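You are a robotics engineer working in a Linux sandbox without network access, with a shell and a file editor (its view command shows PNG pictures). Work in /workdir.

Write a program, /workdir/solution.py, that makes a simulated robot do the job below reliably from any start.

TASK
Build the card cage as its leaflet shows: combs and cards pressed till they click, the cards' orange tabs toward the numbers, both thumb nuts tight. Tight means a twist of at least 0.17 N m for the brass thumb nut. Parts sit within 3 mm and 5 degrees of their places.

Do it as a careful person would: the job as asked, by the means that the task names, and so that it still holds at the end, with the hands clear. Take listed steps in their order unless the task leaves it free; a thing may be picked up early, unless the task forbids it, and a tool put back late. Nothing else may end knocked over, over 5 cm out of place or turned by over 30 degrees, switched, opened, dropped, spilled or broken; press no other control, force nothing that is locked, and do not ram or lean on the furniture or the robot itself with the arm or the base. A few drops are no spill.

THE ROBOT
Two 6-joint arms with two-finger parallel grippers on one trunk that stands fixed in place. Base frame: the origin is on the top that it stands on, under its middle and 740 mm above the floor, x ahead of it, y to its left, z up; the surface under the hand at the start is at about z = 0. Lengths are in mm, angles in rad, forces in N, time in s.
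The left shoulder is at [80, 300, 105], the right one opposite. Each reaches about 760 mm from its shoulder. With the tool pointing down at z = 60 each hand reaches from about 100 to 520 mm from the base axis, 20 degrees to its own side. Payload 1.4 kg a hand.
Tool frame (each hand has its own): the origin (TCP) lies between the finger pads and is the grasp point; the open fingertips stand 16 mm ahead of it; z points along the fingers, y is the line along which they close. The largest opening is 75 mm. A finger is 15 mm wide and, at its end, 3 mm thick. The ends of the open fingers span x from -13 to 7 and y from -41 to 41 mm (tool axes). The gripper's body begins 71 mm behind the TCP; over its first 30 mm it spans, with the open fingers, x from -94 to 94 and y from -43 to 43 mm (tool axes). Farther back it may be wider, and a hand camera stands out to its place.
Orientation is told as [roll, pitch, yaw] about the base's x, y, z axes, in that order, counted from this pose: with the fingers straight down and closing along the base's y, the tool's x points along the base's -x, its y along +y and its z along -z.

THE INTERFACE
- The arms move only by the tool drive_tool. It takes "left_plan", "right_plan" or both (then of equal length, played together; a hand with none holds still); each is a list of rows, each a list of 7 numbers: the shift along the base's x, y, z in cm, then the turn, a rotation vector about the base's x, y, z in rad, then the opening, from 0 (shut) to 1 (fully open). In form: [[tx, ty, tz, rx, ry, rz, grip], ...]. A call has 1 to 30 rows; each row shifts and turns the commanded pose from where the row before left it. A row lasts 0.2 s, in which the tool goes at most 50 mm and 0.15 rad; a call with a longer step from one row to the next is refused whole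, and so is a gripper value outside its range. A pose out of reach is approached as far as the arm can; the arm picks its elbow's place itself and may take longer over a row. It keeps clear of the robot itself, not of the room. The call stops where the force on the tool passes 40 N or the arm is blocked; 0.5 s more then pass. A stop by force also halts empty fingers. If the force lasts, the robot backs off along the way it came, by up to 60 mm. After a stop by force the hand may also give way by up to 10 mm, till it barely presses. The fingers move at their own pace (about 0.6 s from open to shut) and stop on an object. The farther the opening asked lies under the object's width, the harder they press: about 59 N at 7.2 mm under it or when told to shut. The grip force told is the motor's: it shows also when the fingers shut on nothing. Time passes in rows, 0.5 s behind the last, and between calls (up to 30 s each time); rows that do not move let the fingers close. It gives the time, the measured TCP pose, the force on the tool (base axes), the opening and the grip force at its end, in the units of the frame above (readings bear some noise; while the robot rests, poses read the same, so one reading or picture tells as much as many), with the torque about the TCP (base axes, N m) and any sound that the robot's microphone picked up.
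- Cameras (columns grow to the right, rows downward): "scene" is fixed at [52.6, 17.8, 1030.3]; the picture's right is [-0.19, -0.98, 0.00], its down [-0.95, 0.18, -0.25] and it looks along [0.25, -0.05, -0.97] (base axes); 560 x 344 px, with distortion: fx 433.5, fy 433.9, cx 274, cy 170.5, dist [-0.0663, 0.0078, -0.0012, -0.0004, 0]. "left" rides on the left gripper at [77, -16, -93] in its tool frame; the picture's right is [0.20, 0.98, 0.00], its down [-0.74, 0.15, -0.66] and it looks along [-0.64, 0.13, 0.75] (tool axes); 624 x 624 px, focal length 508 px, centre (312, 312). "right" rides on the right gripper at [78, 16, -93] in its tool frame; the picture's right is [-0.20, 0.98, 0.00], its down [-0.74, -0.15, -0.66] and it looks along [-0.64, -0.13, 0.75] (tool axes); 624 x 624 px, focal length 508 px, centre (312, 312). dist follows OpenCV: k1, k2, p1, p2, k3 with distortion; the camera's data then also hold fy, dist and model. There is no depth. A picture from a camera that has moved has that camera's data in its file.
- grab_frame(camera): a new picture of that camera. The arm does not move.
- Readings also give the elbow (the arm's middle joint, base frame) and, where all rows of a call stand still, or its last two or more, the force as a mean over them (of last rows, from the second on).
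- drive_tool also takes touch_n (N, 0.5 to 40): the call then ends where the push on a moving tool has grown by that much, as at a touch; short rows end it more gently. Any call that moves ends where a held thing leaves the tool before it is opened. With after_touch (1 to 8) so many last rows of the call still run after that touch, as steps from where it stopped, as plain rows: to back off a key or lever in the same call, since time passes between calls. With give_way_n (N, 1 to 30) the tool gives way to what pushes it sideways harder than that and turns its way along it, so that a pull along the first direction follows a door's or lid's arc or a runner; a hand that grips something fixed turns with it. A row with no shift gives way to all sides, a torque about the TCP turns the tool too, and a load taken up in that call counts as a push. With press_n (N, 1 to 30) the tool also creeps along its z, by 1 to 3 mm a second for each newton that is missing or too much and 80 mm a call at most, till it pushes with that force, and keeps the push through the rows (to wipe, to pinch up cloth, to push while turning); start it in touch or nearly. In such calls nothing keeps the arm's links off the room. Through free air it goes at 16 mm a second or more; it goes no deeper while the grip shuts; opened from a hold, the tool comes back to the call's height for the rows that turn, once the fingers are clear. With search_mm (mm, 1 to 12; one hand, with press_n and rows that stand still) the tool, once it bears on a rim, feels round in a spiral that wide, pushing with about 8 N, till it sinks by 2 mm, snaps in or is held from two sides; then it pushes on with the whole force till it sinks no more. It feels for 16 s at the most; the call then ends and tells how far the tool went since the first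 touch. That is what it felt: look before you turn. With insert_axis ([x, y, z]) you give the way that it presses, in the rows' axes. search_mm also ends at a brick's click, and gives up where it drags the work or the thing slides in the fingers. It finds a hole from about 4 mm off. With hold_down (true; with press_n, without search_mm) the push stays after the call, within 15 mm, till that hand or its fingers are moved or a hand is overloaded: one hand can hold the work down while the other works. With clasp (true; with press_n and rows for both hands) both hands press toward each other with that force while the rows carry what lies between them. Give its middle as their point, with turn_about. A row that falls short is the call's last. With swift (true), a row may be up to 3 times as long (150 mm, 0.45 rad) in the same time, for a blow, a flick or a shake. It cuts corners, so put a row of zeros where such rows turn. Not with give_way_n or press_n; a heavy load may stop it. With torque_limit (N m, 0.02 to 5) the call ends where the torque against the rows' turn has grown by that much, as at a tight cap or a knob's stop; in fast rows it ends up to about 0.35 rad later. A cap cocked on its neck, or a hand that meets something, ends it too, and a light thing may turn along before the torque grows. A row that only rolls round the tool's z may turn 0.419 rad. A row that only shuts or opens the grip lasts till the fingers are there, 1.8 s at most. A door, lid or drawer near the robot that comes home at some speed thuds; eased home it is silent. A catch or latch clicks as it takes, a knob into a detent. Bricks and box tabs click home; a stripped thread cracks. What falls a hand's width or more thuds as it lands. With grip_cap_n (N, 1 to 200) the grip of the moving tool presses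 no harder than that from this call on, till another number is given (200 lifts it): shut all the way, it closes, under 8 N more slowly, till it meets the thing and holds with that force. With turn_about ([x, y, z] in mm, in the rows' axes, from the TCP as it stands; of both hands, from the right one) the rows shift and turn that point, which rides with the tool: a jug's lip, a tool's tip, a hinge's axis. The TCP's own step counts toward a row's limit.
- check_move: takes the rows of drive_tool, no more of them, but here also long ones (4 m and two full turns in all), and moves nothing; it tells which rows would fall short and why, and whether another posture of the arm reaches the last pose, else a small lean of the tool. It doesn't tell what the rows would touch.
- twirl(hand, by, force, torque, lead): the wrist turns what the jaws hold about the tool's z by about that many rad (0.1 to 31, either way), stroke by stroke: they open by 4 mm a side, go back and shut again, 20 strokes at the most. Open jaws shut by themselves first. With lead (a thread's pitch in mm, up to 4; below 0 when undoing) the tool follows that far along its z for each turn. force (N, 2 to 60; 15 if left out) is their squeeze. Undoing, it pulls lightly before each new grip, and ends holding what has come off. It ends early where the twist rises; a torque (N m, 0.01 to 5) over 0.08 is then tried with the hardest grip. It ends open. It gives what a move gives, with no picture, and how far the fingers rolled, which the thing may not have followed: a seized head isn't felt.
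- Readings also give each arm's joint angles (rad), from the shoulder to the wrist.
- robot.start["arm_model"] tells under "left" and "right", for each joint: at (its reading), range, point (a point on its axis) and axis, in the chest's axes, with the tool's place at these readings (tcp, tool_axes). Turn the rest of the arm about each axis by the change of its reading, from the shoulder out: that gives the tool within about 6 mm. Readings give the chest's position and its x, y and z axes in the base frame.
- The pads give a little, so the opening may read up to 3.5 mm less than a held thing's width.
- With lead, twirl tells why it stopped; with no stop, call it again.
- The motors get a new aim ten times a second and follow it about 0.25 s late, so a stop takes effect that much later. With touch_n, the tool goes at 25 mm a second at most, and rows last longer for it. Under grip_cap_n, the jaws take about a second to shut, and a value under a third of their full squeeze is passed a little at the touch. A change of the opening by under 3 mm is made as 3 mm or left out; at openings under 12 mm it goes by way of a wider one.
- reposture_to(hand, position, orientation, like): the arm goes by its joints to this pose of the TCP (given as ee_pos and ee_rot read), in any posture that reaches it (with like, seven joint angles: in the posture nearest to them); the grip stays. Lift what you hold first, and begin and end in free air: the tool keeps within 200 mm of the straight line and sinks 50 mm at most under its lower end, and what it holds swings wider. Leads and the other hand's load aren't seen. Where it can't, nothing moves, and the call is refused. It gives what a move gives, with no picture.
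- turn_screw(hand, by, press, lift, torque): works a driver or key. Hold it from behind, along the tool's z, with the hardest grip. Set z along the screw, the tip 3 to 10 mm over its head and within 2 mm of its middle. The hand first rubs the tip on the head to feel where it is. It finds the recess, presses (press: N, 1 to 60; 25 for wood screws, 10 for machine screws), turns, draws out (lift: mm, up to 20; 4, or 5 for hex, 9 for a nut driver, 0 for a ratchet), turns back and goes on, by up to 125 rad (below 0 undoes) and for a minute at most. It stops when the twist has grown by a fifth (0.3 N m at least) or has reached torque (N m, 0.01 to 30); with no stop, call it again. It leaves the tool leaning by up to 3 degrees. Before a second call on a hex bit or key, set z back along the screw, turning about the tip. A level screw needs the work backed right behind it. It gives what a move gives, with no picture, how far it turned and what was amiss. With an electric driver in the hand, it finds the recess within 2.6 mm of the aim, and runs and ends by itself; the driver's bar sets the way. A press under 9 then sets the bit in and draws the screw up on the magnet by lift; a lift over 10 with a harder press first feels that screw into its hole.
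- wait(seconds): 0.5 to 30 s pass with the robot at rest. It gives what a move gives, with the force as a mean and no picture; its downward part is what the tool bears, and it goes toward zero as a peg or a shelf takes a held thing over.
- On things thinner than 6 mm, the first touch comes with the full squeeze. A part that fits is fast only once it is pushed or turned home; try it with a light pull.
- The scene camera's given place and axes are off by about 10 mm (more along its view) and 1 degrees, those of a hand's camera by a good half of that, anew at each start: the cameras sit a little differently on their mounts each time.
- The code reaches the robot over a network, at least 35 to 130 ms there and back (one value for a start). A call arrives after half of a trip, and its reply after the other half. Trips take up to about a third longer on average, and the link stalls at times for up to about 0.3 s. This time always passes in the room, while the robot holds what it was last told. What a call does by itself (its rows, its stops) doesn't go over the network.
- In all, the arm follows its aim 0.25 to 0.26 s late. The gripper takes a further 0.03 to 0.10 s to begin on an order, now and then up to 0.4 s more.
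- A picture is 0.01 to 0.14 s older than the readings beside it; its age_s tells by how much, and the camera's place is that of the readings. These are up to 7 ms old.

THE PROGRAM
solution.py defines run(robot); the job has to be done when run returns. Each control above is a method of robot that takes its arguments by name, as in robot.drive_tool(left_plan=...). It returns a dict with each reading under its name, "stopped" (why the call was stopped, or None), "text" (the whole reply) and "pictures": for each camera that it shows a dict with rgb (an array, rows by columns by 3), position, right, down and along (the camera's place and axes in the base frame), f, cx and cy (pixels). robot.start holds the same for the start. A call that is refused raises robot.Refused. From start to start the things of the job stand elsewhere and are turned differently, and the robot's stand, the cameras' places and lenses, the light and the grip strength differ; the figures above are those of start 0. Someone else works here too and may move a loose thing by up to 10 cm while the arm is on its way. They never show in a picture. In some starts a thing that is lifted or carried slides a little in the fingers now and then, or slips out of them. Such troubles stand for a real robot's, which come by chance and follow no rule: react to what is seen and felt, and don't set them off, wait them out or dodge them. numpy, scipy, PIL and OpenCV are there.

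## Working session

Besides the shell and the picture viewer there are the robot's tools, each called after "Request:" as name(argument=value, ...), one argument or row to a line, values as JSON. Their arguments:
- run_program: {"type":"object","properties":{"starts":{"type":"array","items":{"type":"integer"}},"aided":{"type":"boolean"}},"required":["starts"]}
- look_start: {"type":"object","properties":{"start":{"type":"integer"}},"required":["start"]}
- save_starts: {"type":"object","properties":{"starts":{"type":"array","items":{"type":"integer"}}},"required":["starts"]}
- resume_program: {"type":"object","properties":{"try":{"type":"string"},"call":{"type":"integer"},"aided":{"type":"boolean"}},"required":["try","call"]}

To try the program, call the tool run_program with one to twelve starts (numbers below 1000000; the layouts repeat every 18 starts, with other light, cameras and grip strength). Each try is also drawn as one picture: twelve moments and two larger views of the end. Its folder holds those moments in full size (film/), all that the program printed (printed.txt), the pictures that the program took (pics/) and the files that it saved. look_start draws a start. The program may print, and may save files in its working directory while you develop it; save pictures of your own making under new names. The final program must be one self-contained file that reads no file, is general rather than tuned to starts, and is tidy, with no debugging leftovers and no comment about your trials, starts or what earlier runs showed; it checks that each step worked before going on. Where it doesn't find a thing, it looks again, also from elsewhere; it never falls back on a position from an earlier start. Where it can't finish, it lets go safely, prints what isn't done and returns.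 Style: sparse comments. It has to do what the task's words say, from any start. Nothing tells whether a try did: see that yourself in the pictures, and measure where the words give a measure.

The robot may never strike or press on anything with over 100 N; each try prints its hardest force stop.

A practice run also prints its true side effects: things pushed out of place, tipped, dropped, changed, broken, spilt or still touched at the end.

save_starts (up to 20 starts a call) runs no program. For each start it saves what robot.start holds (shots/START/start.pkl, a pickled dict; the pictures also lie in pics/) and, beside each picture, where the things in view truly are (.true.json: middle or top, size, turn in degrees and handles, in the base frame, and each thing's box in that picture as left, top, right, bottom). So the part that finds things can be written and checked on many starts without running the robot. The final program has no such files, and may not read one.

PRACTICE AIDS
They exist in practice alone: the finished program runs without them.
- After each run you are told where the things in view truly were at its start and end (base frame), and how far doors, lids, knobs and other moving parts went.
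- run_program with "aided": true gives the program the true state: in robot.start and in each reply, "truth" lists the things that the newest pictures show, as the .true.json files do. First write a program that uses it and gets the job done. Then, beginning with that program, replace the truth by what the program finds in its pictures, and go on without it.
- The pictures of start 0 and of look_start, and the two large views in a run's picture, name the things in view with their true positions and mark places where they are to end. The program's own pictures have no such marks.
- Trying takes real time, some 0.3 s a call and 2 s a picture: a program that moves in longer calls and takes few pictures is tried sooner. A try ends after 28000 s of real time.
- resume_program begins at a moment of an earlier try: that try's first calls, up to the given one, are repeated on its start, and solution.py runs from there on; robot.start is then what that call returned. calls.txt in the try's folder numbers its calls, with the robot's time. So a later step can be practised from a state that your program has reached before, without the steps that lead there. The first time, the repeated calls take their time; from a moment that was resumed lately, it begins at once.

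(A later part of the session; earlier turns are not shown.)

```bash
cd /workdir && cat lib/e_vision.py lib/f_find.py
```

```text
# ---------------------------------------------------------------- pictures

def camera_pose(picture):
    axes = np.array([picture['right'], picture['down'], picture['along']]).T
    return T(Rotation.from_matrix(axes).as_matrix(), picture['position'])


class View:
    """A picture with its camera's pose; `covers` are the (shape, pose) pairs of the robot that hide part of it."""

    def __init__(self, picture, C, white, covers=()):
        self.picture, self.C, self.white, self.covers = picture, C, white, list(covers)
        self.f, self.c = picture['f'], np.array([picture['cx'], picture['cy']]) - .5
        raw = cv2.GaussianBlur(picture['rgb'].astype(np.float32), (0, 0), .7)
        glare = (ramp(raw.max(-1), 243, 253) * ramp(raw.min(-1), 200, 220))[..., None]
        self.rgb = np.float32((1 - glare) * raw / white + glare * (raw / white).mean(-1, keepdims=True) * GLARE)
        self.size = np.array(self.rgb.shape[1::-1])

    @property
    def eye(self):
        return self.C[:3, 3]

    def project(self, X):
        local = (X - self.eye) @ self.C[:3, :3]
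        return local[..., :2] / np.maximum(local[..., 2:], 1) * self.f + self.c

    def rays(self, U):
        flat = (np.asarray(U, float) - self.c) / self.f
        return unit(np.concatenate([flat, np.ones_like(flat[..., :1])], -1)) @ self.C[:3, :3].T

    def sample(self, U):
        U = U.astype(np.float32)
        return cv2.remap(self.rgb, U[..., 0], U[..., 1], cv2.INTER_LINEAR, borderMode=cv2.BORDER_REPLICATE)

    def tones(self):
        return tone(cv2.resize(self.rgb, None, fx=.5, fy=.5, interpolation=cv2.INTER_AREA))

    def within(self, U, rim=3):
        return ((U > rim) & (U < self.size - 1 - rim)).all(-1)


def cast(things, eye, D):
    far, colour = np.full(len(D), np.inf), np.full(len(D), NOTHING)
    for shape, M in things:
        t, code = shape.cast(at(inv(M), eye), D @ M[:3, :3])
        hit = t < far
        far[hit], colour[hit] = t[hit], code[hit]
    return far, colour


def outline(view, shape, M, others):
    """The points of a shape's outline that a view should show, their normals, and the colours on both sides."""
    eye = unit(at(inv(M), view.eye) - shape.P)
    d1, d2, mark = (eye * shape.n1).sum(1), (eye * shape.n2).sum(1), shape.outside >= 0
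    X = at(M, shape.P)
    U = view.project(X)
    i = np.nonzero(np.where(mark, d1 > .3, (d1 - shape.sheen) * (d2 - shape.sheen) < 0) & view.within(U, 4))[0]
    X, U, mark = X[i], U[i], mark[i]
    if not len(i):
        return i, U, i, i
    N = unit(view.project(X + .3 * shape.tangent[i] @ M[:3, :3].T) - U)[:, ::-1] * [-1, 1]
    out = np.where(mark[:, None], shape.n2[i], shape.n1[i] + shape.n2[i]) @ M[:3, :3].T
    N *= np.where(((view.project(X + .1 * out) - U) * N).sum(1) < 0, -1, 1)[:, None]
    rays = view.rays(np.vstack([U + k * N for k in (0, -1.5, 1.5, 3)]))
    far, colour = (a.reshape(4, -1) for a in cast([(shape, M), *others, *view.covers], view.eye, rays))
    distance = norm(X - view.eye)
    outside = np.where(mark, shape.outside[i], colour[2])
    ok = (far[0] > distance - .7) & (far[2:] > distance - 4).all(0) & (colour[:2] != HIDDEN).all(0)
    ok &= mark | (colour[1] == shape.inside[i]) & (outside != shape.inside[i])
    return i[ok], N[ok], shape.inside[i][ok], np.where(outside == CODE['paper'], 0, np.maximum(outside, 0))[ok]


def edges(view, U, N, inside, outside, reach):
    """For each point, the offsets along its normal and how much each looks like the expected edge."""
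    t = np.arange(-reach - 3, reach + 4)
    line = U[:, None] + t[:, None] * N[:, None]
    P = sum(view.sample(line + k * (N[:, ::-1] * [1, -1])[:, None]) for k in (-1.2, 0, 1.2)) / 3
    g = norm(P[:, :-2] - P[:, 2:])
    a, b, c = g[:, 1:-3], g[:, 2:-2], g[:, 3:-1]
    before, after = (P[:, :-6] + P[:, 1:-5]) / 2, (P[:, 6:] + P[:, 5:-1]) / 2
    q = np.zeros_like(b)
    for k, m in set(zip(inside, outside)):
        rows = (inside == k) & (outside == m)
        inner, outer = tone(before[rows]), tone(after[rows])
        behind = np.maximum(likeness(m, outer), .5 * ramp(outer[2], .35, .2))
        q[rows] = likeness(k, inner) * behind * (1 - .8 * likeness(k, outer) * (k != CODE['other']))
    q *= (b >= a) & (b > c) & view.within(line[:, 3:-3], 2)
    faint = .012 + .03 * P[:, 3:-3].mean(-1)
    return t[3:-3] + np.clip(.5 * (a - c) / np.minimum(a - 2 * b + c, -1e-6), -.5, .5), q * b * b / (b * b + faint ** 2)


class Fit:
    """A shape's pose from its edges in some views, with M0 and cov as what was known before."""

    def __init__(self, shape, M0, cov, views, others=(), reach=(12, 6, 3), start=None):
        M, W0 = M0 if start is None else start, np.linalg.inv(cov)
        H, self.found, self.count, self.trace = W0, 0, 0, {}
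        for R in reach:
            data = []
            for view in views:
                i, N, inside, outside = outline(view, shape, M, others)
                if len(i) > 2:
                    U = view.project(at(M, shape.P[i]))
                    data.append((view, shape.P[i], N, U, *edges(view, U, N, inside, outside, R)))
            for sigma in np.maximum(R * np.array([.7, .5, .35, .25, .17]), .7):
                H, g, self.found, self.count = W0.copy(), -W0 @ gap(M, M0), 0, 0
                for view, P, N, U, t, q in data:
                    X = at(M, P)
                    V = view.project(X)
                    r = t - ((V - U) * N).sum(1)[:, None]
                    w = q * np.exp(-.5 * (r / sigma) ** 2)
                    r, w = (w * r).sum(1) / (w.sum(1) + 1e-9), w.sum(1) / (w.sum(1) + .15)
                    G = np.stack([((view.project(X + .1 * e) - V) * N).sum(1) * 10 for e in np.eye(3)], 1)
                    J = np.hstack([G, np.cross(X - M[:3, 3], G)])
                    weighted = J.T * w / (1.5 ** 2 + (sigma / 2) ** 2)
                    H += weighted @ J
                    g += weighted @ r
                    self.found += (w > .5).sum()
                    self.count += len(w)
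                    self.trace[id(view)] = (V, N, r, w, P)  # dev
                M = nudge(M, np.linalg.solve(H, g))
        self.M, self.cov, self.share = M, np.linalg.inv(H), self.found / max(self.count, 1)


def shifts(shape, M, view, others, radius, most=1):
    """The picture shifts, within a radius, that best lay a shape's outline on edges."""
    i, N, inside, outside = outline(view, shape, M, others)
    if len(i) < 6:
        return [np.zeros(2)]
    q = edges(view, view.project(at(M, shape.P[i])), N, inside, outside, int(radius * 1.42) + 2)[1]
    q = cv2.GaussianBlur(cv2.dilate(q, np.ones((1, 3))), (0, 1), 2)
    S = np.array(list(itertools.product(range(-radius, radius + 1, 2), repeat=2)), float)
    score = q[np.arange(len(i)), np.rint(S @ N.T).astype(int) + q.shape[1] // 2].mean(1)
    best = []
    for _ in range(most):
        best.append(S[score.argmax()])
        score[norm(S - best[-1]) < 12] = 0
    return best


def slid(M, shape, view, pixels):
    """M moved across a view by so many pixels."""
    depth = (at(M, shape.middle) - view.eye) @ view.C[:3, 2]
    return moved(M, view.C[:3, :2] @ (pixels / view.f) * depth)


def search(shape, M, cov, view, others):
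    """The best fit in one view, looked for as widely as the doubt about the pose asks."""
    def merit(fit):
        return fit.found - (fit.count - fit.found + gap(fit.M, M) @ np.linalg.solve(cov, gap(fit.M, M))) / 2

    doubt = np.sqrt(cov.diagonal()[:3].sum()) * view.f / norm(at(M, shape.middle) - view.eye)
    fits = [Fit(shape, M, cov, [view], others, (9, 5, 3))]
    if doubt > 7:
        starts = [slid(M, shape, view, s) for s in shifts(shape, M, view, others, int(min(80, doubt * 2)), 4)]
        starts += [starts[0] @ T(p=[0, y, 0]) for y in (PITCH, -PITCH) if doubt > 30 and shape.high[1] > 100]
        fits += [Fit(shape, M, cov, [view], others, (16, 9, 5, 3), start) for start in starts]
    return max(fits, key=merit)


def table_white(views):
    """The colour of the lit table top in front of the robot."""
    grid, found = box(np.arange(60, 330, 6), np.arange(-340, 340, 6), [0]), []
    for view in views:
        U = view.project(grid)
        free = view.within(U) & np.isinf(cast(view.covers, view.eye, unit(grid - view.eye))[0])
        found += list(view.picture['rgb'][tuple(np.rint(U[free]).astype(int).T[::-1])] + .1)
    value = np.mean(found, 1)
    hues = np.array(found) / value[:, None]
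    return hues[(norm(hues - np.median(hues, 0)) < .05) & (value > 60)].mean(0) * np.percentile(value, 65)


# ---------------------------------------------------------------- finding things

GRID = 2.5
CAMERA_DOUBT = spread(2.2, .008)


def refine(shape, M, cov, views, others):
    """Fits a shape in the views that show it best, each with its own camera error; gives share found and pose."""
    def worth(view):
        U = view.project(at(M, shape.P[outline(view, shape, M, others)[0]]))
        return len(U) * np.linalg.det(np.cov(U.T) + np.eye(2)) ** .3 if len(U) > 8 else 0

    near = [view for view in views if view.within(view.project(at(M, shape.corners[::3]))).any()]
    fits = []
    for view in sorted(near, key=worth, reverse=True)[:6]:
        if fits and worth(view) == 0:
            break
        S = cov + CAMERA_DOUBT
        fits.append(fit := search(shape, M, S, view, others))
        if fit.share > .5:
            gain = cov @ np.linalg.inv(S)
            M, cov = nudge(M, gain @ gap(fit.M, M)), cov - gain @ (S - fit.cov) @ gain.T
    shares = sorted(fit.found / (fit.count + 3) for fit in fits) or [0]
    return np.average(shares, weights=np.linspace(1, 2, len(shares))), M


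class Plan:
    """A patch of the table seen from above: maps of how well some views agree on a colour at a height."""

    def __init__(self, views, low, high, scenery):
        self.views, self.low, self.known = views, np.array(low, float), {}
        self.size = tuple(((np.array(high) - low) / GRID).astype(int)[::-1])
        self.ground = np.stack(np.meshgrid(*map(np.arange, self.size))[::-1], -1) * GRID + self.low
        for view in views:
            self.known[view] = (np.full(156 * 156, np.inf), np.full(156 * 156, NOTHING))
            self.cover(view.covers, [view])
        self.cover(scenery)

    def cover(self, things, views=None):
        """Notes known things, which hide what lies behind them and explain their own colour."""
        self.layers = {}
        for view in views or self.views:
            pixels = (np.stack(np.meshgrid(np.arange(156), np.arange(156)), -1).reshape(-1, 2) + .5) * view.size / 156 - .5
            (far, colour), (nearest, colours) = cast(things, view.eye, view.rays(pixels)), self.known[view]
            colours[far < nearest] = colour[far < nearest]
            np.minimum(nearest, far, out=nearest)

    def layer(self, code, z):
        if (code, z) not in self.layers:
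            X, total, weight = np.dstack([self.ground, np.full(self.size[::-1], z)]).astype(np.float32), 0, .5
            for view in self.views:
                far, colour = (a.reshape(156, 156) for a in self.known[view])
                explained = np.isin(colour, (code, HIDDEN, CODE['paper']))
                far = cv2.erode(np.where(explained, 0, np.minimum(far, 900)).astype(np.float32), np.ones((3, 3)))
                U = ((view.project(X) + .5) / view.size).astype(np.float32)
                like, far = (cv2.remap(a, U * len(a) - .5, None, cv2.INTER_LINEAR)
                             for a in (likeness(code, view.tones).astype(np.float32), far))
                distance = norm(X - view.eye)
                trust = (distance < far + 9) * ramp(distance, 750, 250)
                total, weight = total + trust * like, weight + trust
            self.layers[code, z] = (total / weight).astype(np.float32)
        return self.layers[code, z]

    def candidates(self, shape, rest, turns, most, taken=()):
        """The best poses, with their scores, for a shape that rests in a given way and is turned by one of `turns`."""
        corners = at(rest, shape.corners)
        low, high = corners.min(0), corners.max(0)
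        reach = np.arange(-(n := int(norm(corners[:, :2]).max() / GRID) + 5), n + 1) * GRID
        slices = []
        for share in (.6,) if high[2] - low[2] < 25 else (.3, .6, .93):
            z = round(low[2] + share * (high[2] - low[2]))
            X = at(inv(rest), box(reach, reach, [z]))
            masks = {}
            for E, code, _, _ in shape.parts:
                masks[code] = masks.get(code, False) | ((X @ E[:, :3].T + E[:, 3]).max(1) < 1.4).reshape(len(reach), -1)
            for code, mask in masks.items():
                if code > 0 and code != CODE['grey'] and mask.any():
                    inner, outer = (cv2.dilate(np.float32(mask), np.ones((k, k))) for k in (3, 9))
                    slices.append((self.layer(code, z), np.float32(mask / mask.sum() - .6 * (outer - inner) / (outer - inner).sum())))
        scores = []
        for turn in turns:
            A = cv2.getRotationMatrix2D((n, n), np.degrees(turn), 1)
            scores.append(sum(cv2.filter2D(layer, -1, cv2.warpAffine(kernel, A, kernel.shape), borderType=cv2.BORDER_CONSTANT)
                              for layer, kernel in slices) / len(slices))
        best, turn, found = np.max(scores, 0), np.argmax(scores, 0), []
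        for point in taken:
            best[norm((self.ground - point[:2]) / (55, 26)) < 1] = 0
        for _ in range(most):
            spot = np.unravel_index(best.argmax(), best.shape)
            found.append((best[spot], T(Rz(turns[turn[spot]]), [*self.ground[spot], 0]) @ rest))
            best[norm(self.ground - self.ground[spot]) < 10 + n * GRID * .4] = 0
        return found

    def evidence(self, view, codes):
        """Maps of how much each pixel speaks for some colours rather than for what is known, and of the free depth."""
        size = view.tones[0].shape
        far, colour = (cv2.resize(np.float32(a).reshape(156, 156), size, interpolation=0) for a in self.known[view])
        expected = np.zeros(size)
        for code in set(np.unique(colour).astype(int)) - {NOTHING}:
            like = 1 if code in (HIDDEN, CODE['paper']) else likeness(code, view.tones)
            expected = np.maximum(expected, like * cv2.dilate(np.uint8(colour == code), np.ones((7, 7))))
        likes = [likeness(code, view.tones) for code in codes]
        maps = [cv2.GaussianBlur(np.float32(like - np.maximum(expected, 1 - like)), (0, 0), 1.5) for like in likes]
        far[[0, -1]] = far[:, [0, -1]] = 0
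        return np.array(maps), far

    def poses(self, shape, levels, most):
        """The best poses for a shape that may lie or lean in any way, with the area in mm² that speaks for each."""
        points, normals, codes = shape.skin
        main, body = codes[0], points[codes == codes[0]]
        middle = (body.min(0) + body.max(0)) / 2
        points = points - middle
        codes, channel = np.unique(codes, return_inverse=True)
        evidence = {view: self.evidence(view, codes) for view in self.views}
        corners = box(*zip(shape.low, shape.high)) - middle

        def score(R, p):
            p[:, 2] = np.maximum(p[:, 2], -(R[:, 2] @ corners.T).min(1) - 3)
            total = np.zeros(len(R))
            for view, (maps, far) in evidence.items():
                i = np.nonzero(view.within(view.project(p), -150))[0]
                distance = norm(p[i] - view.eye)
                facing = np.float32(np.einsum('ni,nij->nj', unit(view.eye - p[i]), R[i])) @ normals.T
                x, y, z = (np.float32(R[i].transpose(0, 2, 1) @ axis) @ points.T + np.float32((p[i] - view.eye) @ axis)[:, None]
                           for axis in view.C[:3, :3].T)
                u, v = (np.clip(a / np.maximum(z, 1) * np.float32(view.f / 2) + np.float32(c / 2), 0, len(far) - 1).astype(int)
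                        for a, c in zip((x, y), view.c))
                seen = (facing > 0) & (x * x + y * y + z * z < (far[v, u] + 4) ** 2)
                total[i] += (maps[channel, v, u] * facing * seen).sum(1) * ramp(distance, 750, 250)
            return total

        def tilts(sizes):
            return Rotation.from_rotvec(RNG.normal(size=(len(sizes), 3)) * sizes[:, None]).as_matrix()

        n, volume = 24000, np.float64([self.layer(main, z) for z in levels]).ravel() + 1e-3
        seeds = [RNG.choice(len(odds), n // 2, p=odds / odds.sum()) for odds in (volume ** 2, volume ** 6)]
        level, spot = np.divmod(np.ravel(seeds), np.prod(self.size))
        p = np.c_[self.ground.reshape(-1, 2)[spot], levels[level]]
        R = Rotation.from_rotvec(RNG.uniform(-PI, PI, (n, 1)) * UP).as_matrix() @ tilts(RNG.random(n) ** 2 * .7)
        R = R @ Rotation.create_group('O').as_matrix()[RNG.integers(24, size=n)]
        best, flips = score(R, p), Rotation.create_group('D2').as_matrix()
        for most_kept, rounds, size in ((2000, 15, 14), (500, 60, 9), (160, 150, 6)):
            cells = collections.defaultdict(itertools.count)
            keep = [k for k in np.argsort(-best) if next(cells[tuple(p[k] // 30)]) < most_kept / 12][:most_kept]
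            R, p, best, n = R[keep], p[keep], best[keep], len(keep)
            for k in range(rounds):
                sizes = size * RNG.random(n) ** 1.5
                S = tilts(sizes / norm(points).max() * RNG.uniform(0, 2, n)) @ R @ flips[RNG.integers(4, size=n) * (k % 3 == 0)]
                q = p + RNG.normal(size=(n, 3)) * (sizes * RNG.random(n))[:, None]
                better = (new := score(S, q)) > best
                R[better], p[better], best[better] = S[better], q[better], new[better]
        found = []
        for k in np.argsort(-best):
            M = T(R[k], p[k]) @ T(p=-middle)
            if all(norm(at(M, shape.skin[0])[:, None] - at(N, shape.skin[0])).min(1).mean() > 7 for _, N in found):
                found.append((best[k], M))
        return found[:most]
```

```bash
cd /workdir && cat lib/g_arm.py lib/h_cell.py
```

```text
# ---------------------------------------------------------------- arms

def box_distances(balls, boxes):
    """For each ball (x, y, z, radius), how far it stays from the nearest of some boxes (pose, half sizes)."""
    axes = np.stack([inv(M)[:3] for M, _ in boxes], 1).reshape(-1, 4).astype(np.float32)
    half = np.array([h for _, h in boxes], np.float32).T[..., None]
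    points = np.c_[balls[:, :3], np.ones(len(balls))].astype(np.float32)
    out = np.abs(axes @ points.T).reshape(3, len(boxes), -1) - half
    return (np.sqrt((np.maximum(out, 0) ** 2).sum(0)) + np.minimum(out.max(0), 0)).min(0) - balls[:, 3]


def ball_distance(A, B):
    return (norm(A[:, None, :3] - B[:, :3]) - A[:, None, 3] - B[:, 3]).min()


def carried(M, balls):
    return np.c_[at(M, balls[:, :3]), balls[:, 3]]


def between(A, B, n):
    """n poses along the straight way from A to B, ending with B."""
    return [nudge(A, gap(B, A) * (k + 1) / n) for k in range(n)]


def wander(ends, free, tries):
    """Grows random trees of postures from two ends till they meet; gives the way between them, or None."""
    trees = [[[q]] for q in ends]
    for k in range(tries):
        tree, rest = trees[k % 2], trees[1 - k % 2]
        aim = np.clip(ends[RNG.integers(2)] + RNG.normal(0, .55, 6) + [0, -.25, 0, 0, 0, 0], LOW + .08, HIGH - .08)
        branch = min(tree, key=lambda way: norm(way[-1] - aim))
        aim = branch[-1] + unit(aim - branch[-1]) * min(norm(aim - branch[-1]), RNG.uniform(.1, .9))
        if free(branch[-1], aim):
            tree.append(branch + [aim])
            nearest = min(rest, key=lambda way: norm(way[-1] - aim))
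            if free(aim, nearest[-1]):
                way = (tree[-1] + nearest[::-1])[::1 - k % 2 * 2]
                for i in range(len(way) - 2, 0, -1):
                    if free(way[i - 1], way[i + 1]):
                        del way[i]
                return way
    return None


PLAY = np.r_[np.full(3, 1.), np.full(3, .003)]
STIFFNESS = np.array([110., 150, 110, 13, 9, 9])


class Arm:
    """One arm. Its true pose is its read pose, corrected by what the cameras have shown.

    Its share of the cell's state holds the offsets of its joints, its base and its camera, and its passing play.
    """

    def __init__(self, cell, side, index):
        self.cell, self.side = cell, side
        self.errors, self.slack = slice(index, index + 21), slice(index + 15, index + 21)
        self.held, self.G, self.hold, self.grip, self.q = None, None, None, 1., None
        self.read(cell.robot.start)
        self.told_mount = inv(self.reading) @ camera_pose(cell.robot.start['pictures'][side])
        self.mount = self.told_mount
        self.white = np.full(3, 120.)

    def read(self, reply):
        roll, pitch, yaw = reply[self.side + '_ee_rot']
        self.width = reply[self.side + '_grip_width']
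        self.force, self.torque = (np.array(reply[self.side + key]) for key in ('_contact_force', '_wrist_torque'))
        reading = T(Rz(yaw) @ Ry(pitch) @ Rx(roll) @ DOWN, reply[self.side + '_ee_pos'])
        q = ik(self.side, reading)
        way = 0 if self.q is None else norm(q - self.q)
        if way > .004:
            self.cell.forget(self.slack, np.diag(PLAY ** 2), .85 * np.exp(-way / .5))
        self.reading, self.q = reading, q
        if self.held:
            self.held.M = self.tool @ inv(self.G)

    def pose(self, q, state=None):
        x = (self.cell.state if state is None else state)[self.errors]
        return nudge(moved(fk(self.side, q + x[:6]), x[6:9]), x[15:])

    def camera(self, q, state=None):
        x = (self.cell.state if state is None else state)[self.errors]
        return self.pose(q, state) @ nudge(self.mount, x[9:15])

    def solve(self, M):
        x = self.cell.state[self.errors]
        return ik(self.side, moved(nudge(M, -x[15:]), -x[6:9])) - x[:6]

    @property
    def tool(self):
        return self.pose(self.q)

    @property
    def other(self):
        return next(arm for arm in self.cell.arms if arm is not self)

    def covers(self):
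        """The solids of this arm, as far as they hide things from its own camera."""
        x = self.cell.state[self.errors]
        shoulder, elbow, root, _, swivel = chain(self.side, self.q + x[:6])[0] + x[6:9]
        return hand_covers(self.tool, self.width) + [link_cover(shoulder, elbow), link_cover(root, swivel)]

    def balls(self, q, width):
        """Balls that enclose the upper arm, the rest of the links, and the hand."""
        x = self.cell.state[self.errors]
        (shoulder, elbow, root, wrist, swivel), tool = chain(self.side, q + x[:6])
        motor = swivel + 50 * Rz(q[0]) @ Ry(q[1:4].sum()) @ UP
        upper = np.c_[np.linspace(shoulder, elbow, 6) + x[6:9], np.full(6, 46)]
        fore = np.c_[np.vstack([np.linspace(root, wrist, 5), swivel, motor]) + x[6:9], [58, 52, 50, 50, 54, 46, 46]]
        return upper, fore, carried(moved(tool, x[6:9] + x[15:18]), hand_balls(width))

    def clearance(self, qs, width=None, load=None, ignore=(), other=None, floor=0):
        """How far each posture stays from all things, and from a floor; `load` is a held shape with its grasp."""
        width = self.width if width is None else width
        boxes = self.cell.boxes([self.held, *ignore])
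        theirs = np.vstack(self.other.balls(*(other or (self.other.q, self.other.width))))
        result = []
        for q in qs:
            upper, fore, hand = self.balls(q, width)
            if load:
                hand = np.vstack([hand, carried(self.pose(q) @ inv(load[1]), load[0].balls)])
            mine = np.vstack([upper[2:], fore, hand])
            near = theirs[norm(theirs[:, :3] - hand[0, :3]) < 330]
            room = min(box_distances(mine, boxes).min(), ball_distance(hand, upper), ball_distance(mine[:11], theirs),
                       ball_distance(hand, near) if len(near) else np.inf)
            result.append((room, (mine[:, 2] - mine[:, 3]).min() - floor))
        return np.array(result).reshape(-1, 2)

    @property
    def load(self):
        return self.held and (self.held.shape, self.G)

    # ---- moving

    def call(self, control, **arguments):
        reply = getattr(self.cell.robot, control)(**arguments)
        for arm in self.cell.arms:
            arm.read(reply)
        self.cell.listen(reply)
        return reply

    def play(self, qs, rest=0, free=False, **options):
        """Goes through postures, one a row, as steps from where the arm is read; `free` if nothing is to stop it."""
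        poses = [self.reading] + [fk(self.side, q) for q in qs]
        rows = [[*(d[:3] / 10), *d[3:], self.grip] for d in map(gap, poses[1:], poses)] + [[0] * 6 + [self.grip]] * rest
        for k in range(0, len(rows), 30):
            reply = self.call('drive_tool', **{self.side + '_plan': np.array(rows[k:k + 30], float).tolist()}, **options)
            if 'would meet' in reply['text']:
                raise Trouble('the arm comes too close to the robot')
            if reply['stopped'] and free:
                raise Trouble('stopped on the way: %s' % reply['stopped'])
            if reply['stopped']:
                break
        return reply

    def glide(self, M, step=8., **options):
        """Goes along a straight line."""
        d = gap(M, self.tool)
        qs = [self.solve(N) for N in between(self.tool, M, int(max(norm(d[:3]) / step, norm(d[3:]) / .08)) + 1)]
        if min(map(leeway, qs)) < -.03:
            raise Trouble('out of reach')
        return self.play([np.clip(q, LOW + .005, HIGH - .005) for q in qs], **options)

    def push(self, force, point):
        """A step toward pressing straight down on a point with a force, free of side loads."""
        J = np.array([gap(fk(self.side, self.q + 1e-5 * e), self.reading) for e in np.eye(6)])
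        missing = np.r_[force * UP - self.force, np.cross(point - self.tool[:3, 3], UP) * force / 1000 - self.torque]
        step = -.5 * (J * [100, 100, 100, 1e5, 1e5, 1e5]) @ missing / STIFFNESS
        return self.play([self.q + step * k / 3 for k in (1, 2, 3)], rest=3)

    def settle(self, M, within=.7, points=((0, 0, 0),), tries=4):
        """Corrects the pose till some points that ride with the tool are close enough to their places."""
        for _ in range(tries):
            if norm((at(M, points) - at(self.tool, points)) * [1, 1, .5]).max() < within:
                break
            self.glide(M)

    def open(self, width):
        grip = float(np.clip(width / 75, 0, 1))
        if grip != self.grip:
            self.grip = grip
            self.play([], rest=1)

    def shut(self, force=200):
        self.grip = 0.
        self.play([], rest=1, grip_cap_n=force)

    def sweep(self, a, b, step):
        """Postures from a to b, about `step` mm apart."""
        n = int(np.abs(b - a) @ [480, 450, 350, 260, 200, 170] * .7 / step) + 1
        return list(np.linspace(a, b, n + 1)[1:])

    def route(self, goal):
        """Corner postures of a short, low way to a goal that keeps well off everything between its ends."""
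        ends = np.array([self.q, goal])
        margins = self.clearance(ends, load=self.load, floor=55) - 1.5
        tips = np.array([self.pose(q)[:3, 3] for q in ends])

        def free(a, b):
            qs = self.sweep(a, b, 12)
            if min(map(leeway, qs)) < min(0, leeway(ends[0])):
                return False
            for some in (qs[2::5], qs):
                away = norm(np.array([self.pose(q)[:3, 3] for q in some]).reshape(-1, 1, 3) - tips)
                need = np.minimum(want, (margins + want * away[..., None] / (120, 70)).min(1))
                if (self.clearance(some, load=self.load, floor=55) < need).any():
                    return False
            return True

        detours = [[self.solve(moved(self.pose(q), [-retreat, 0, tips[:, 2].max() + rise - tip[2]])) for q, tip in zip(ends, tips)]
                   for rise, retreat in sorted(itertools.product((10, 35, 60, 90), (0, 50, 110)), key=sum) if self.held]
        detours += [ends + by * np.array([0, -1, .3, .5, 0, 0]) for by in (.15, .3, .55)]
        ways = [ends] + [[ends[0], *np.clip(corners, LOW + .05, HIGH - .05), goal] for corners in detours]
        for want, tries in ((30, 0), (23, 500), (14, 500)):
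            way = next((way for way in ways if all(map(free, way, way[1:]))), None)
            if way is not None or (way := wander(ends, free, tries)):
                return way
        raise NoWay('no free way')

    def move(self, goal):
        """Goes to a posture through free air."""
        for _ in range(3):
            way = self.route(goal)
            fine = np.array([way[0]] + [q for a, b in zip(way, way[1:]) for q in self.sweep(a, b, 4)])
            poses = [fk(self.side, q) for q in fine]
            steps = [max(norm(d[:3]) / 38, norm(d[3:]) / .125) for d in map(gap, poses[1:], poses)]
            length = np.r_[0, np.cumsum(steps)]
            rows = np.arange(int(length[-1] + 2.5), 0, -1)
            pace = np.minimum(1, np.minimum(rows - 1, rows[::-1]) / 2.5 + .3)
            marks = np.cumsum(pace) / pace.sum() * length[-1]
            self.play(np.array([np.interp(marks, length, joint) for joint in fine.T]).T, free=True)
            if norm(self.q - goal) < .15:
                return
        raise Trouble('the arm does not get there')

    def park(self):
        if norm(self.q - PARK[self.side]) > .1:
            self.move(PARK[self.side])

    # ---- looking

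    def look(self):
        reply = self.cell.robot.grab_frame(camera=self.side)
        picture = reply['pictures'][self.side]
        self.cell.listen(reply)
        view = View(picture, self.camera(self.q), self.white, self.covers() + self.other.covers() + [(CAMERA, self.other.tool)])
        view.arm, view.q = self, self.q
        return view

    def find_mount(self, pictures):
        """Where the camera sits on the hand, from the outline of the open fingers."""
        shape, views = finger_outline(75), [View(picture, self.told_mount, self.white) for picture in pictures]
        starts = [moved(slid(T(), shape, views[0], s), depth * self.told_mount[:3, 2])
                  for s in shifts(shape, T(), views[0], [], 56, 2) for depth in (0, -8, 8)]
        fits = [Fit(shape, T(), spread(6, .008), views[:1], reach=(20, 14, 9, 5), start=M) for M in starts]
        fit = Fit(shape, T(), spread(6, .008), views, reach=(5, 3), start=max(fits, key=lambda fit: fit.found).M)
        if fit.share > .55:
            self.mount = inv(fit.M) @ self.told_mount
        else:
            self.cell.forget(slice(self.errors.start + 9, self.slack.start), spread(5, .008))


# ---------------------------------------------------------------- the work cell

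FRAME, PART = slice(0, 6), slice(6, 12)
PARK = {side: np.array([.1 * sign, -.4, .35, 1.2, 0, 0]) for side, sign in SIGN.items()}


def block(x, y, z):
    V = box(x, y, z)
    return T(p=V.mean(0)), np.ptp(V, axis=0) / 2


class Cell:
    """The robot and what it knows of the room.

    A Kalman filter joins the errors of the cage's pose, of the pose of the part in work, and of both arms.
    """

    def __init__(self, robot):
        self.robot, self.things, self.cage, self.part = robot, [Thing('trunk', TRUNK, T())], None, None
        arm = np.r_[np.full(6, .03), 8, 8, 3, np.full(3, .6), np.full(3, .003), PLAY]
        self.state, self.cov = np.zeros(54), np.diag(np.r_[np.ones(12), arm, arm] ** 2)
        self.arms = [Arm(self, side, 12 + 21 * k) for k, side in enumerate(SIGN)]
        self.unseen = [block((130, 900), (-900, 900), (0, 85)), block((370, 900), (-900, 900), (0, 275)),
                       block((600, 900), (-900, 900), (0, 1500)), block((-900, 900), (-900, -420), (0, 1500))]

    def boxes(self, ignore=()):
        return self.unseen + [(thing.M @ M, half) for thing in self.things if thing not in ignore
                              for M, half in thing.shape.bulk]

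    def scenery(self, *ignore):
        return [(thing.shape, thing.M) for thing in self.things if thing not in ignore]

    def add(self, thing):
        self.things.append(thing)
        return thing

    def forget(self, which, cov, keep=0.):
        self.state[which] *= keep
        self.cov[which] *= keep
        self.cov[:, which] *= keep
        self.cov[which, which] += (1 - keep ** 2) * cov

    def fix_frame(self):
        """From now on everything is told relative to where the cage is taken to be."""
        self.cov -= self.cov[:, FRAME] @ np.linalg.solve(self.cov[FRAME, FRAME] + spread(.01, 1e-5), self.cov[FRAME])

    def focus(self, part, cov):
        """Makes a part the one in work; its spread is along the tool's axes if it is held."""
        self.part = part
        self.forget(PART, cov)

    def listen(self, reply):
        if self.part and 'snap' in str(reply.get('heard')):
            self.part.clicked = True

    def holder(self, thing):
        return next((arm for arm in self.arms if arm.held is thing), None)

    def where(self, thing, state):
        arm = self.holder(thing)
        if arm:
            return arm.pose(arm.q, state) @ nudge(T(), state[PART]) @ inv(arm.G)
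        return nudge(thing.M, state[FRAME if thing is self.cage else PART])

    def sight(self, view, thing, share=.5, least=12):
        """Fits the cage or the part in work in an arm's newest view, and refines the state."""
        def seen(state):
            return gap(view.C @ inv(view.arm.camera(view.q, state)) @ self.where(thing, state), thing.M)

        view.C = view.arm.camera(view.q)
        H = np.array([seen(self.state + 1e-4 * e) / 1e-4 for e in np.eye(len(self.state))]).T
        S = H @ self.cov @ H.T + spread(.2, .001)
        fit = search(thing.shape, thing.M, S, view, self.scenery(thing))
        d = gap(fit.M, thing.M)
        if fit.share < share or fit.found < least or d @ np.linalg.solve(S, d) > 45:
            return None
        gain = self.cov @ H.T @ np.linalg.inv(S)
        self.state, self.cov = self.state + gain @ d, self.cov - gain @ (S - fit.cov) @ gain.T
        for each in filter(None, (self.cage, self.part)):
            each.M = self.where(each, self.state)
            arm = self.holder(each)
            if arm:
                arm.G = inv(each.M) @ arm.tool
        self.state[:12] = 0
        view.C, view.covers[:5] = view.arm.camera(view.q), view.arm.covers()
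        return fit

    def observe(self, arm):
        """A new view, in which the cage corrects the arm."""
        view = arm.look()
        view.anchor = self.cage.M if self.cage and self.sight(view, self.cage, least=30) else None
        return view

    def shown(self, C, points, scenery):
        """Which points a camera at C would see."""
        local = at(inv(C), points)
        far, _ = cast(scenery, C[:3, 3], unit(points - C[:3, 3]))
        return (np.abs(local[:, :2]).max(1) < .58 * local[:, 2]) & (far > norm(local) - 3)

    def viewpoints(self, arm, points, distance, prefer, ignore=(), passing=()):
        """The best free postures from which an arm's camera sees some points, clear of postures of the other arm."""
        target, options, best = points.mean(0), [], []
        cases = [(arm.width, (q, arm.other.width)) for q in (arm.other.q, *passing)] + [(0, None)]
        for turn, steep, roll, far in itertools.product(
                np.arange(16) * PI / 8, (.55, .8, 1.05, 1.3), np.arange(-3, 4) * .45, (1, 1.3, 1.7, 2.2)):
            R = Rz(turn) @ Ry(steep) @ [[0, 0, 1], [1, 0, 0], [0, 1, 0]] @ Rz(roll)
            C = T(R @ Rx(-.26), target - R[:, 2] * distance * far)
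            q = ik(arm.side, C @ inv(arm.mount))
            if leeway(q) > .03:
                options.append((prefer(C, q) + far - 1 + .5 * abs(steep - 1) + .12 * norm(q - arm.q), C))
        scenery = self.scenery(arm.held, *ignore) + arm.other.covers() + [(CAMERA, arm.other.tool)]
        for cost, C in sorted(options, key=first):
            if len(best) == 3 and cost > best[-1][0]:
                break
            q = arm.solve(C @ inv(arm.mount))
            if leeway(q) > .05 and all(arm.clearance([q], width, arm.load, other=other).min() > 28 for width, other in cases):
                shown = self.shown(C, points, scenery + hand_covers(arm.pose(q), arm.width))
                best = sorted(best + [(cost + 4 * (1 - shown.mean()), q)] * int(shown.any()), key=first)[:3]
        return [q for _, q in best]

    def aim(self, arm, points, distance, prefer, **options):
        """Moves an arm's camera to where it sees some points; tells whether it could."""
        for q in self.viewpoints(arm, points, distance, prefer, **options):
            with contextlib.suppress(NoWay):
                arm.move(q)
                return True
        return False

    def glance(self, arm, points, distance, earlier=(), **options):
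        """A view of some points, from another side than the earlier views if that can be had; or None."""
        middle = points.mean(0)

        def alike(C, q):
            return sum(max(0, 1 - norm(unit(middle - view.eye) - unit(middle - C[:3, 3])) / .5)
                       * (1 + max(0, 1 - norm(view.q - q))) for view in earlier)

        if not arm.other.held:
            arm.other.park()
        return self.observe(arm) if self.aim(arm, points, distance, alike, **options) else None

    def scan(self, low, high, times, views):
        """Adds views till each spot of a patch of the table, or of the low things on it, has been seen so many times."""
        columns = box(*(np.arange(a + 20, b, 40) for a, b in zip(low, high)), np.arange(5, 120, 15))
        solid = [(thing.M @ M, half) for thing in self.things for M, half in thing.shape.bulk]
        taken = (box_distances(np.c_[columns, np.zeros(len(columns))], solid) < 4).reshape(-1, 8)
        top = (taken * np.arange(1, 9)).max(1)
        points = columns.reshape(-1, 8, 3)[top < 8, top[top < 8]]
        points = points[np.isinf([cast(self.scenery(), p, UP[None])[0][0] for p in points])]
        near = norm(points[:, None] - points) < 150

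        def covered(view):
            return self.shown(view.C, points, self.scenery() + view.covers) & (norm(points - view.eye) < 480)

        need = times - sum(map(covered, views), np.zeros(len(points)))
        for arm in sorted(self.arms, key=lambda arm: -norm(arm.q - PARK[arm.side])):
            while (wanted := (need > 0) & (points[:, 1] * SIGN[arm.side] > -20)).any():
                group = near[np.argmax((near @ (need * wanted)) * wanted)] & wanted
                earlier = [view for view in views if self.shown(view.C, points[group], []).mean() > .5]
                need[group] -= .5
                if view := self.glance(arm, points[group], 280, earlier):
                    views.append(view)
                    need -= covered(view) * np.where(group, .5, 1)
        return views
```

```bash
cd /workdir && cat lib/i_kinds.py lib/j_survey.py
```

```text
# ---------------------------------------------------------------- kinds of parts

X, Y = np.eye(3)[:2]
Grasp = collections.namedtuple('Grasp', 'cost G width')


def grasps(width, points, closings, approach, pitches, cost=0., depth=16):
    """Tool poses in a part's frame: each point lies `depth` ahead of the TCP, with the tool pitched about it."""
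    found = []
    for (k, point), closing, pitch in itertools.product(enumerate(points), closings, pitches):
        R = np.array([np.cross(closing, approach), closing, approach]).T @ Ry(pitch)
        G = T(R, point - depth * R[:, 2] - 6.5 * abs(np.sin(pitch)) * approach * (depth > 15))
        found.append(Grasp(cost + .1 * k + 2 * (pitch - pitches[0]) ** 2, G, width))
    return found


def edge_grasps(depth):
    """Grasps of a card by its upper and lower edge, with the fingertips reaching so far past its plane."""
    return [grasp for s in (1, -1) for width, places in ((63, (-4, -20, 12)), (55.7, (33, -37))) for grasp in
            grasps(width, box(places, [s * depth], [63 - width / 2]), [UP, -UP], s * Y, (0, -.15, .15, -.35), .8)]


def turns(n, span=2 * PI):
    return np.arange(n) * span / n


def likes(n, height=None):
    """The moves that take a part into itself: n turns, and turning it over if its height is given."""
    upright = [T(Rz(a)) for a in turns(n)]
    return upright + [M @ T(Rx(PI), [0, 0, height]) for M in upright if height]


@dataclasses.dataclass(eq=False)
class Kind:
    """What the parts of one kind share. Heights count from the seat."""
    rests: list  # ways to rest at the start: pose and turns
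    doubt: np.ndarray = dataclasses.field(default_factory=lambda: spread([4, 4, 1.], [.015, .015, .05]))
    stand: Shape = None
    lies: list = ()  # steady poses on the bare table
    likes: list = None
    grasps: list = None
    makeshifts: list = ()  # grasps only for picking it up after a fall
    skims: list = ()  # grasps only for picking it off the bare table
    stages: tuple = ()  # heights at which it is lined up, and how closely
    caught: float = 0.  # below this height it is on its way into the seat
    seated: float = 2.2  # below this height it has arrived
    play: float = 3.  # farther beside its seat than this, it stands on the rim
    points: tuple = ((0, 0, 0),)  # what has to meet the cage
    clicks: bool = False


PITCHES = (-.2, -.35, -.05, -.5, .12, -.65, .3, -.8)
FEW = (-.2, -.5, .12, -.75)
COMB_ON_SIDE = T(Ry(PI / 2), [-17.6, 0, 6])
COMBS = Kind(
    [(T(), turns(60, PI)), (COMB_ON_SIDE, turns(120))], lies=[T(), COMB_ON_SIDE], likes=likes(2),
    grasps=grasps(12, box([0], (0, 14, -14, 42, -42), [18]), [X], -UP, PITCHES)
    + grasps(35.2, box([-4.4], (14, -14, 42, -42, 70, -70, 91, -91), [17.6]), [UP, -UP], -X, FEW)
    + grasps(12, box([0], (42, -42, 14, -14, 70, -70), [16]), [X], UP, FEW, .3),
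    makeshifts=grasps(12, box([0], (70, -70, 91, -91), [22]), [X], -UP, FEW, .5),
    stages=((15, 1.2),), caught=7, seated=3, points=((0, PIN_Y, 0), (0, -PIN_Y, 0)), clicks=True)
CARD_KIND = Kind(
    [(T(p=[0, 0, 5]), turns(48))], stand=HOLDER, lies=[T(Rx(PI / 2), [0, 31, 4]), T(Rx(-PI / 2), [0, -31, 2])],
    likes=likes(1),
    grasps=grasps(1.6, box((-2, -14, 12, 26), [0], [45]), [Y, -Y], -UP, PITCHES)
    + grasps(1.6, box([31], [0], (30, 42)), [Y, -Y], -X, FEW, .5),
    makeshifts=grasps(1.6, box([-31], [0], (38, 24)), [Y, -Y], X, FEW, .5)
    + grasps(1.6, box((-4, -20, 12), [0], [12]), [Y, -Y], UP, FEW, .5) + edge_grasps(5),
    skims=edge_grasps(-1),
    stages=((27, 1.5), (10, 1.)), caught=7.5, seated=3, play=1.5, points=((-40, 0, 7), (40, 0, 7)), clicks=True)
PILLARS = Kind(
    [(T(p=[0, 0, 4]), [0])], stand=PEG, lies=[T()], likes=likes(24, 68.3),
    grasps=grasps(15, box([0], [0], (42, 52, 30)), [Y], -UP, (-.5, -.7, -.9, -1.1), depth=8)
    + grasps(15, box([-5.7], [0], (34, 50, 18)), [Y], -X, (-.2, -.5, .2, .5), .5),
    stages=((90, 1.),), caught=79)
BARS = Kind(
    [(T(p=[0, 0, 6]), turns(60, PI))], spread([4, 4, 4.], [.1, .1, .04]), lies=[T()], likes=likes(2),
    grasps=grasps(20, box([0], (14, -14, 42, -42), [1.6]), [X], -UP, PITCHES)
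    + grasps(20, box([0], (42, -42, 70, -70), [6.6]), [X], UP, FEW, .3),
    makeshifts=grasps(20, box([0], (70, -70, 100, -100), [1.6]), [X], -UP, FEW, .5)
    + grasps(8.2, box([-4], (14, -14, 42, -42, 70, -70), [4.1]), [UP, -UP], -X, FEW, .5),
    stages=((22, 1.2),), caught=12, seated=2.5, points=((0, STUD_Y, 0), (0, -STUD_Y, 0)))
NUTS = Kind(
    [(T(), [0])], lies=[T()], likes=likes(24), grasps=grasps(24.8, box([0], [0], [3]), [Y], -UP, (*PITCHES, .45, .6)),
    makeshifts=grasps(24.8, box([0], [0], [11]), [Y], UP, FEW) + grasps(24.8, box([-7], [0], [8.5]), [Y], -X, (0, -.5, .5)),
    stages=((13.5, 1.),), caught=7.5, seated=7.5)
TRAYS, RESTS = Kind([(T(), turns(9, PI / 2))]), Kind([(T(), turns(12, PI))])

# The leaflet's steps: name, shape, kind and seat.
STEPS = ([('comb', COMB, COMBS, T(p=[x, 0, 0])) for x in (PIN_X, -PIN_X)]
         + [(name + ' card', CARD[name], CARD_KIND, T(p=[0, (3 - k) * PITCH, 5.9])) for k, name in enumerate(CARDS)]
         + [('pillar', PILLAR, PILLARS, T(p=[0, y, 0])) for y in (STUD_Y, -STUD_Y)]
         + [('bar', BAR, BARS, T(p=[0, 0, 68.3]))]
         + [('nut', NUT, NUTS, T(p=[0, y, 76.5])) for y in (STUD_Y, -STUD_Y)])


# ---------------------------------------------------------------- getting to know the room

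PLAINNESS = ('bar', 'red card', 'green card', 'yellow card', 'blue card', 'pillar', 'nut', 'black card', 'comb',
             'white card')


def learn_camera(arm):
    """Finds the camera's white and its place on the hand."""
    views = []
    for turn in (0, .45, .9):
        q = ik(arm.side, T(DOWN, [220, 300 * SIGN[arm.side], 140]))
        arm.move(np.r_[-turn * SIGN[arm.side], q[1:]])
        views.append(arm.look())
    arm.white = table_white(views)
    arm.find_mount([view.picture for view in views])
    arm.park()


def find_cage(cell):
    for y, arm in itertools.product((-140, 60, -300, 260), cell.arms[::-1]):
        view = cell.glance(arm, box((300, 480), (y - 130, y + 130), [10]), 400)
        if view is None:
            continue
        plan = Plan([view], (200, y - 300), (600, y + 300), [])
        for score, M in plan.candidates(BOARD_TOP, T(p=[0, 0, BOARD]), np.arange(-6, 7) * .08, 2):
            cell.cage = Thing('cage', CAGE, M)
            cell.forget(FRAME, spread([25, 25, .3], [.001, .001, .1]))
            if score > .1 and cell.sight(view, cell.cage, .6, 100):
                cell.add(cell.cage)
                return arm
            cell.cage = None
    raise Trouble('the cage is not to be seen')


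def calibrate(cell, arm):
    """Learns an arm's errors from views of the cage."""
    views = []
    for _ in range(9):
        view = cell.glance(arm, at(cell.cage.M, box((-50, 0, 50), np.arange(-2, 3) * 55, [13])), 240, views)
        views += [view] if view else []
        anchored = [view for view in views if view.anchor is not None]
        if len(anchored) == 5:
            break
    return anchored


def patch(cell, x=(-400, 240), y=(-365, 485)):
    """Corners of a patch of the table, given from the cage's middle."""
    middle = cell.cage.M[:2, 3]
    return np.maximum(middle + (x[0], y[0]), (20, -900)), middle + (x[1], y[1])


def find_leaflet(cell, views):
    for times in (2, 4):
        cell.scan(*patch(cell, (60, 140), (-340, 340)), times, views)
        plan = Plan(views, *patch(cell, (50, 220), (-365, 400)), cell.scenery())
        score, M = plan.candidates(LEAFLET_FOOT, T(), np.arange(-20, 21) * .015, 1)[0]
        if score > .35:
            cell.add(Thing('leaflet', LEAFLET, M @ T(p=[85, 0, 0])))
            cell.unseen.pop()
            return


def variants(thing, M):
    """Poses that are easily mistaken for M."""
    if thing.kind is COMBS:
        over = [M @ T(Rx(PI), [0, 0, 35.2])] if M[2, 2] < .5 else []
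        return [M @ T(p=[0, y, 0]) for y in (14, -14, 28, -28)] + over
    if thing.kind is BARS:
        level = T(Rz(np.arctan2(-M[0, 1], M[1, 1])), at(M, BAR.middle))
        return [level @ T(Ry(roll)) @ T(p=-BAR.middle) for roll in (0, .25, -.25, .5, -.5)]
    return [M @ T(Rz(PI))] if thing.kind is CARD_KIND else []


def find(cell, things, views, low, high):
    """Looks for things within a patch of the table, and gives those that it has not found."""
    plan, missing = Plan(views, low, high, cell.scenery()), []
    for thing in things:
        kind = thing.kind
        stand = [kind.stand] if kind.stand else []
        taken = [each.centre for each in cell.things if each.name == 'stand' and kind is RESTS]

        def tried(M):
            return refine(thing.shape, M, kind.doubt, views, cell.scenery() + [(shape, M) for shape in stand])

        options = [option for rest, angles in kind.rests
                   for option in plan.candidates(thing.shape, rest, angles, 3, taken)]
        fits = [tried(M) for score, M in options if score > max(.15, .65 * max(map(first, options)))]
        for share, M in sorted(fits, key=first, reverse=True)[:1 + (kind is COMBS)]:
            fits += map(tried, variants(thing, M) if share > .25 else [])
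        share, M = max(fits, key=first, default=(0, None))
        if share > (.6 if kind is RESTS else .47):
            thing.M = M
            new = [thing] + [Thing('stand', shape, M) for shape in stand]
            plan.cover([(each.shape, each.M) for each in map(cell.add, new)])
        else:
            missing.append(thing)
    return missing


def hunt(cell, part, views, low, high, levels=np.arange(2, 135, 4)):
    """How well the likeliest pose of a part fits some views, and that pose; the part may lie in any way."""
    shape = part.shape

    def tried(score, M):
        share, M = refine(shape, M, spread(4, .08), views, cell.scenery(part))
        return share * np.sqrt(score / options[0][0]), M, score

    options = Plan(views, low, high, cell.scenery(part)).poses(shape, levels, 8)
    fits = []
    for score, M in options:
        if score > max(map(first, fits), default=0) ** 2 * options[0][0] and score > 0:
            fits.append(tried(score, M))
    if not fits:
        return 0, None
    _, M, score = max(fits, key=first)
    turned = [Rx(PI)] * (part.kind in (COMBS, NUTS)) + [Ry(PI / 2)] * (part.kind in (COMBS, BARS))
    fits += [tried(score, M @ pivot(R, shape.middle)) for R in turned]
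    fits += [tried(score, max(fits, key=first)[1] @ T(p=[0, y, 0])) for y in (14, -14) * (part.kind is COMBS)]
    quality, M, _ = max(fits, key=first)
    return quality, M @ pivot(Ry(PI), shape.middle) if part.kind is BARS and M[2, 2] < 0 else M


def explore(cell):
    """Calibrates the arms and finds everything; gives the parts."""
    for arm in cell.arms:
        arm.park()
    for arm in cell.arms:
        learn_camera(arm)
    arm = find_cage(cell)
    views = calibrate(cell, arm)
    cell.add(Thing('bench', BENCH, cell.cage.M))
    cell.unseen[1:] = [block((cell.cage.M[0, 3] + 62, 900), (-900, 900), (0, 275))]
    views += calibrate(cell, arm.other)
    cell.fix_frame()
    for view in views:
        D = cell.cage.M @ inv(view.anchor)
        view.C, view.covers = D @ view.C, [(shape, D @ M) for shape, M in view.covers]
    cell.things[-1].M = cell.cage.M
    find_leaflet(cell, views)
    parts = [Thing(name, shape, kind=kind) for name, shape, kind, _ in STEPS]
    missing = [Thing('tray', TRAY, kind=TRAYS)] + sorted(parts, key=lambda part: PLAINNESS.index(part.name))
    missing += [Thing('rest', REST, kind=RESTS) for _ in range(2)]
    for times in (3, 5, 8):
        missing = find(cell, missing, cell.scan(*patch(cell), times, views), *patch(cell))
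        if not set(missing) & set(parts):
            break
    del cell.unseen[0]
    return parts
```

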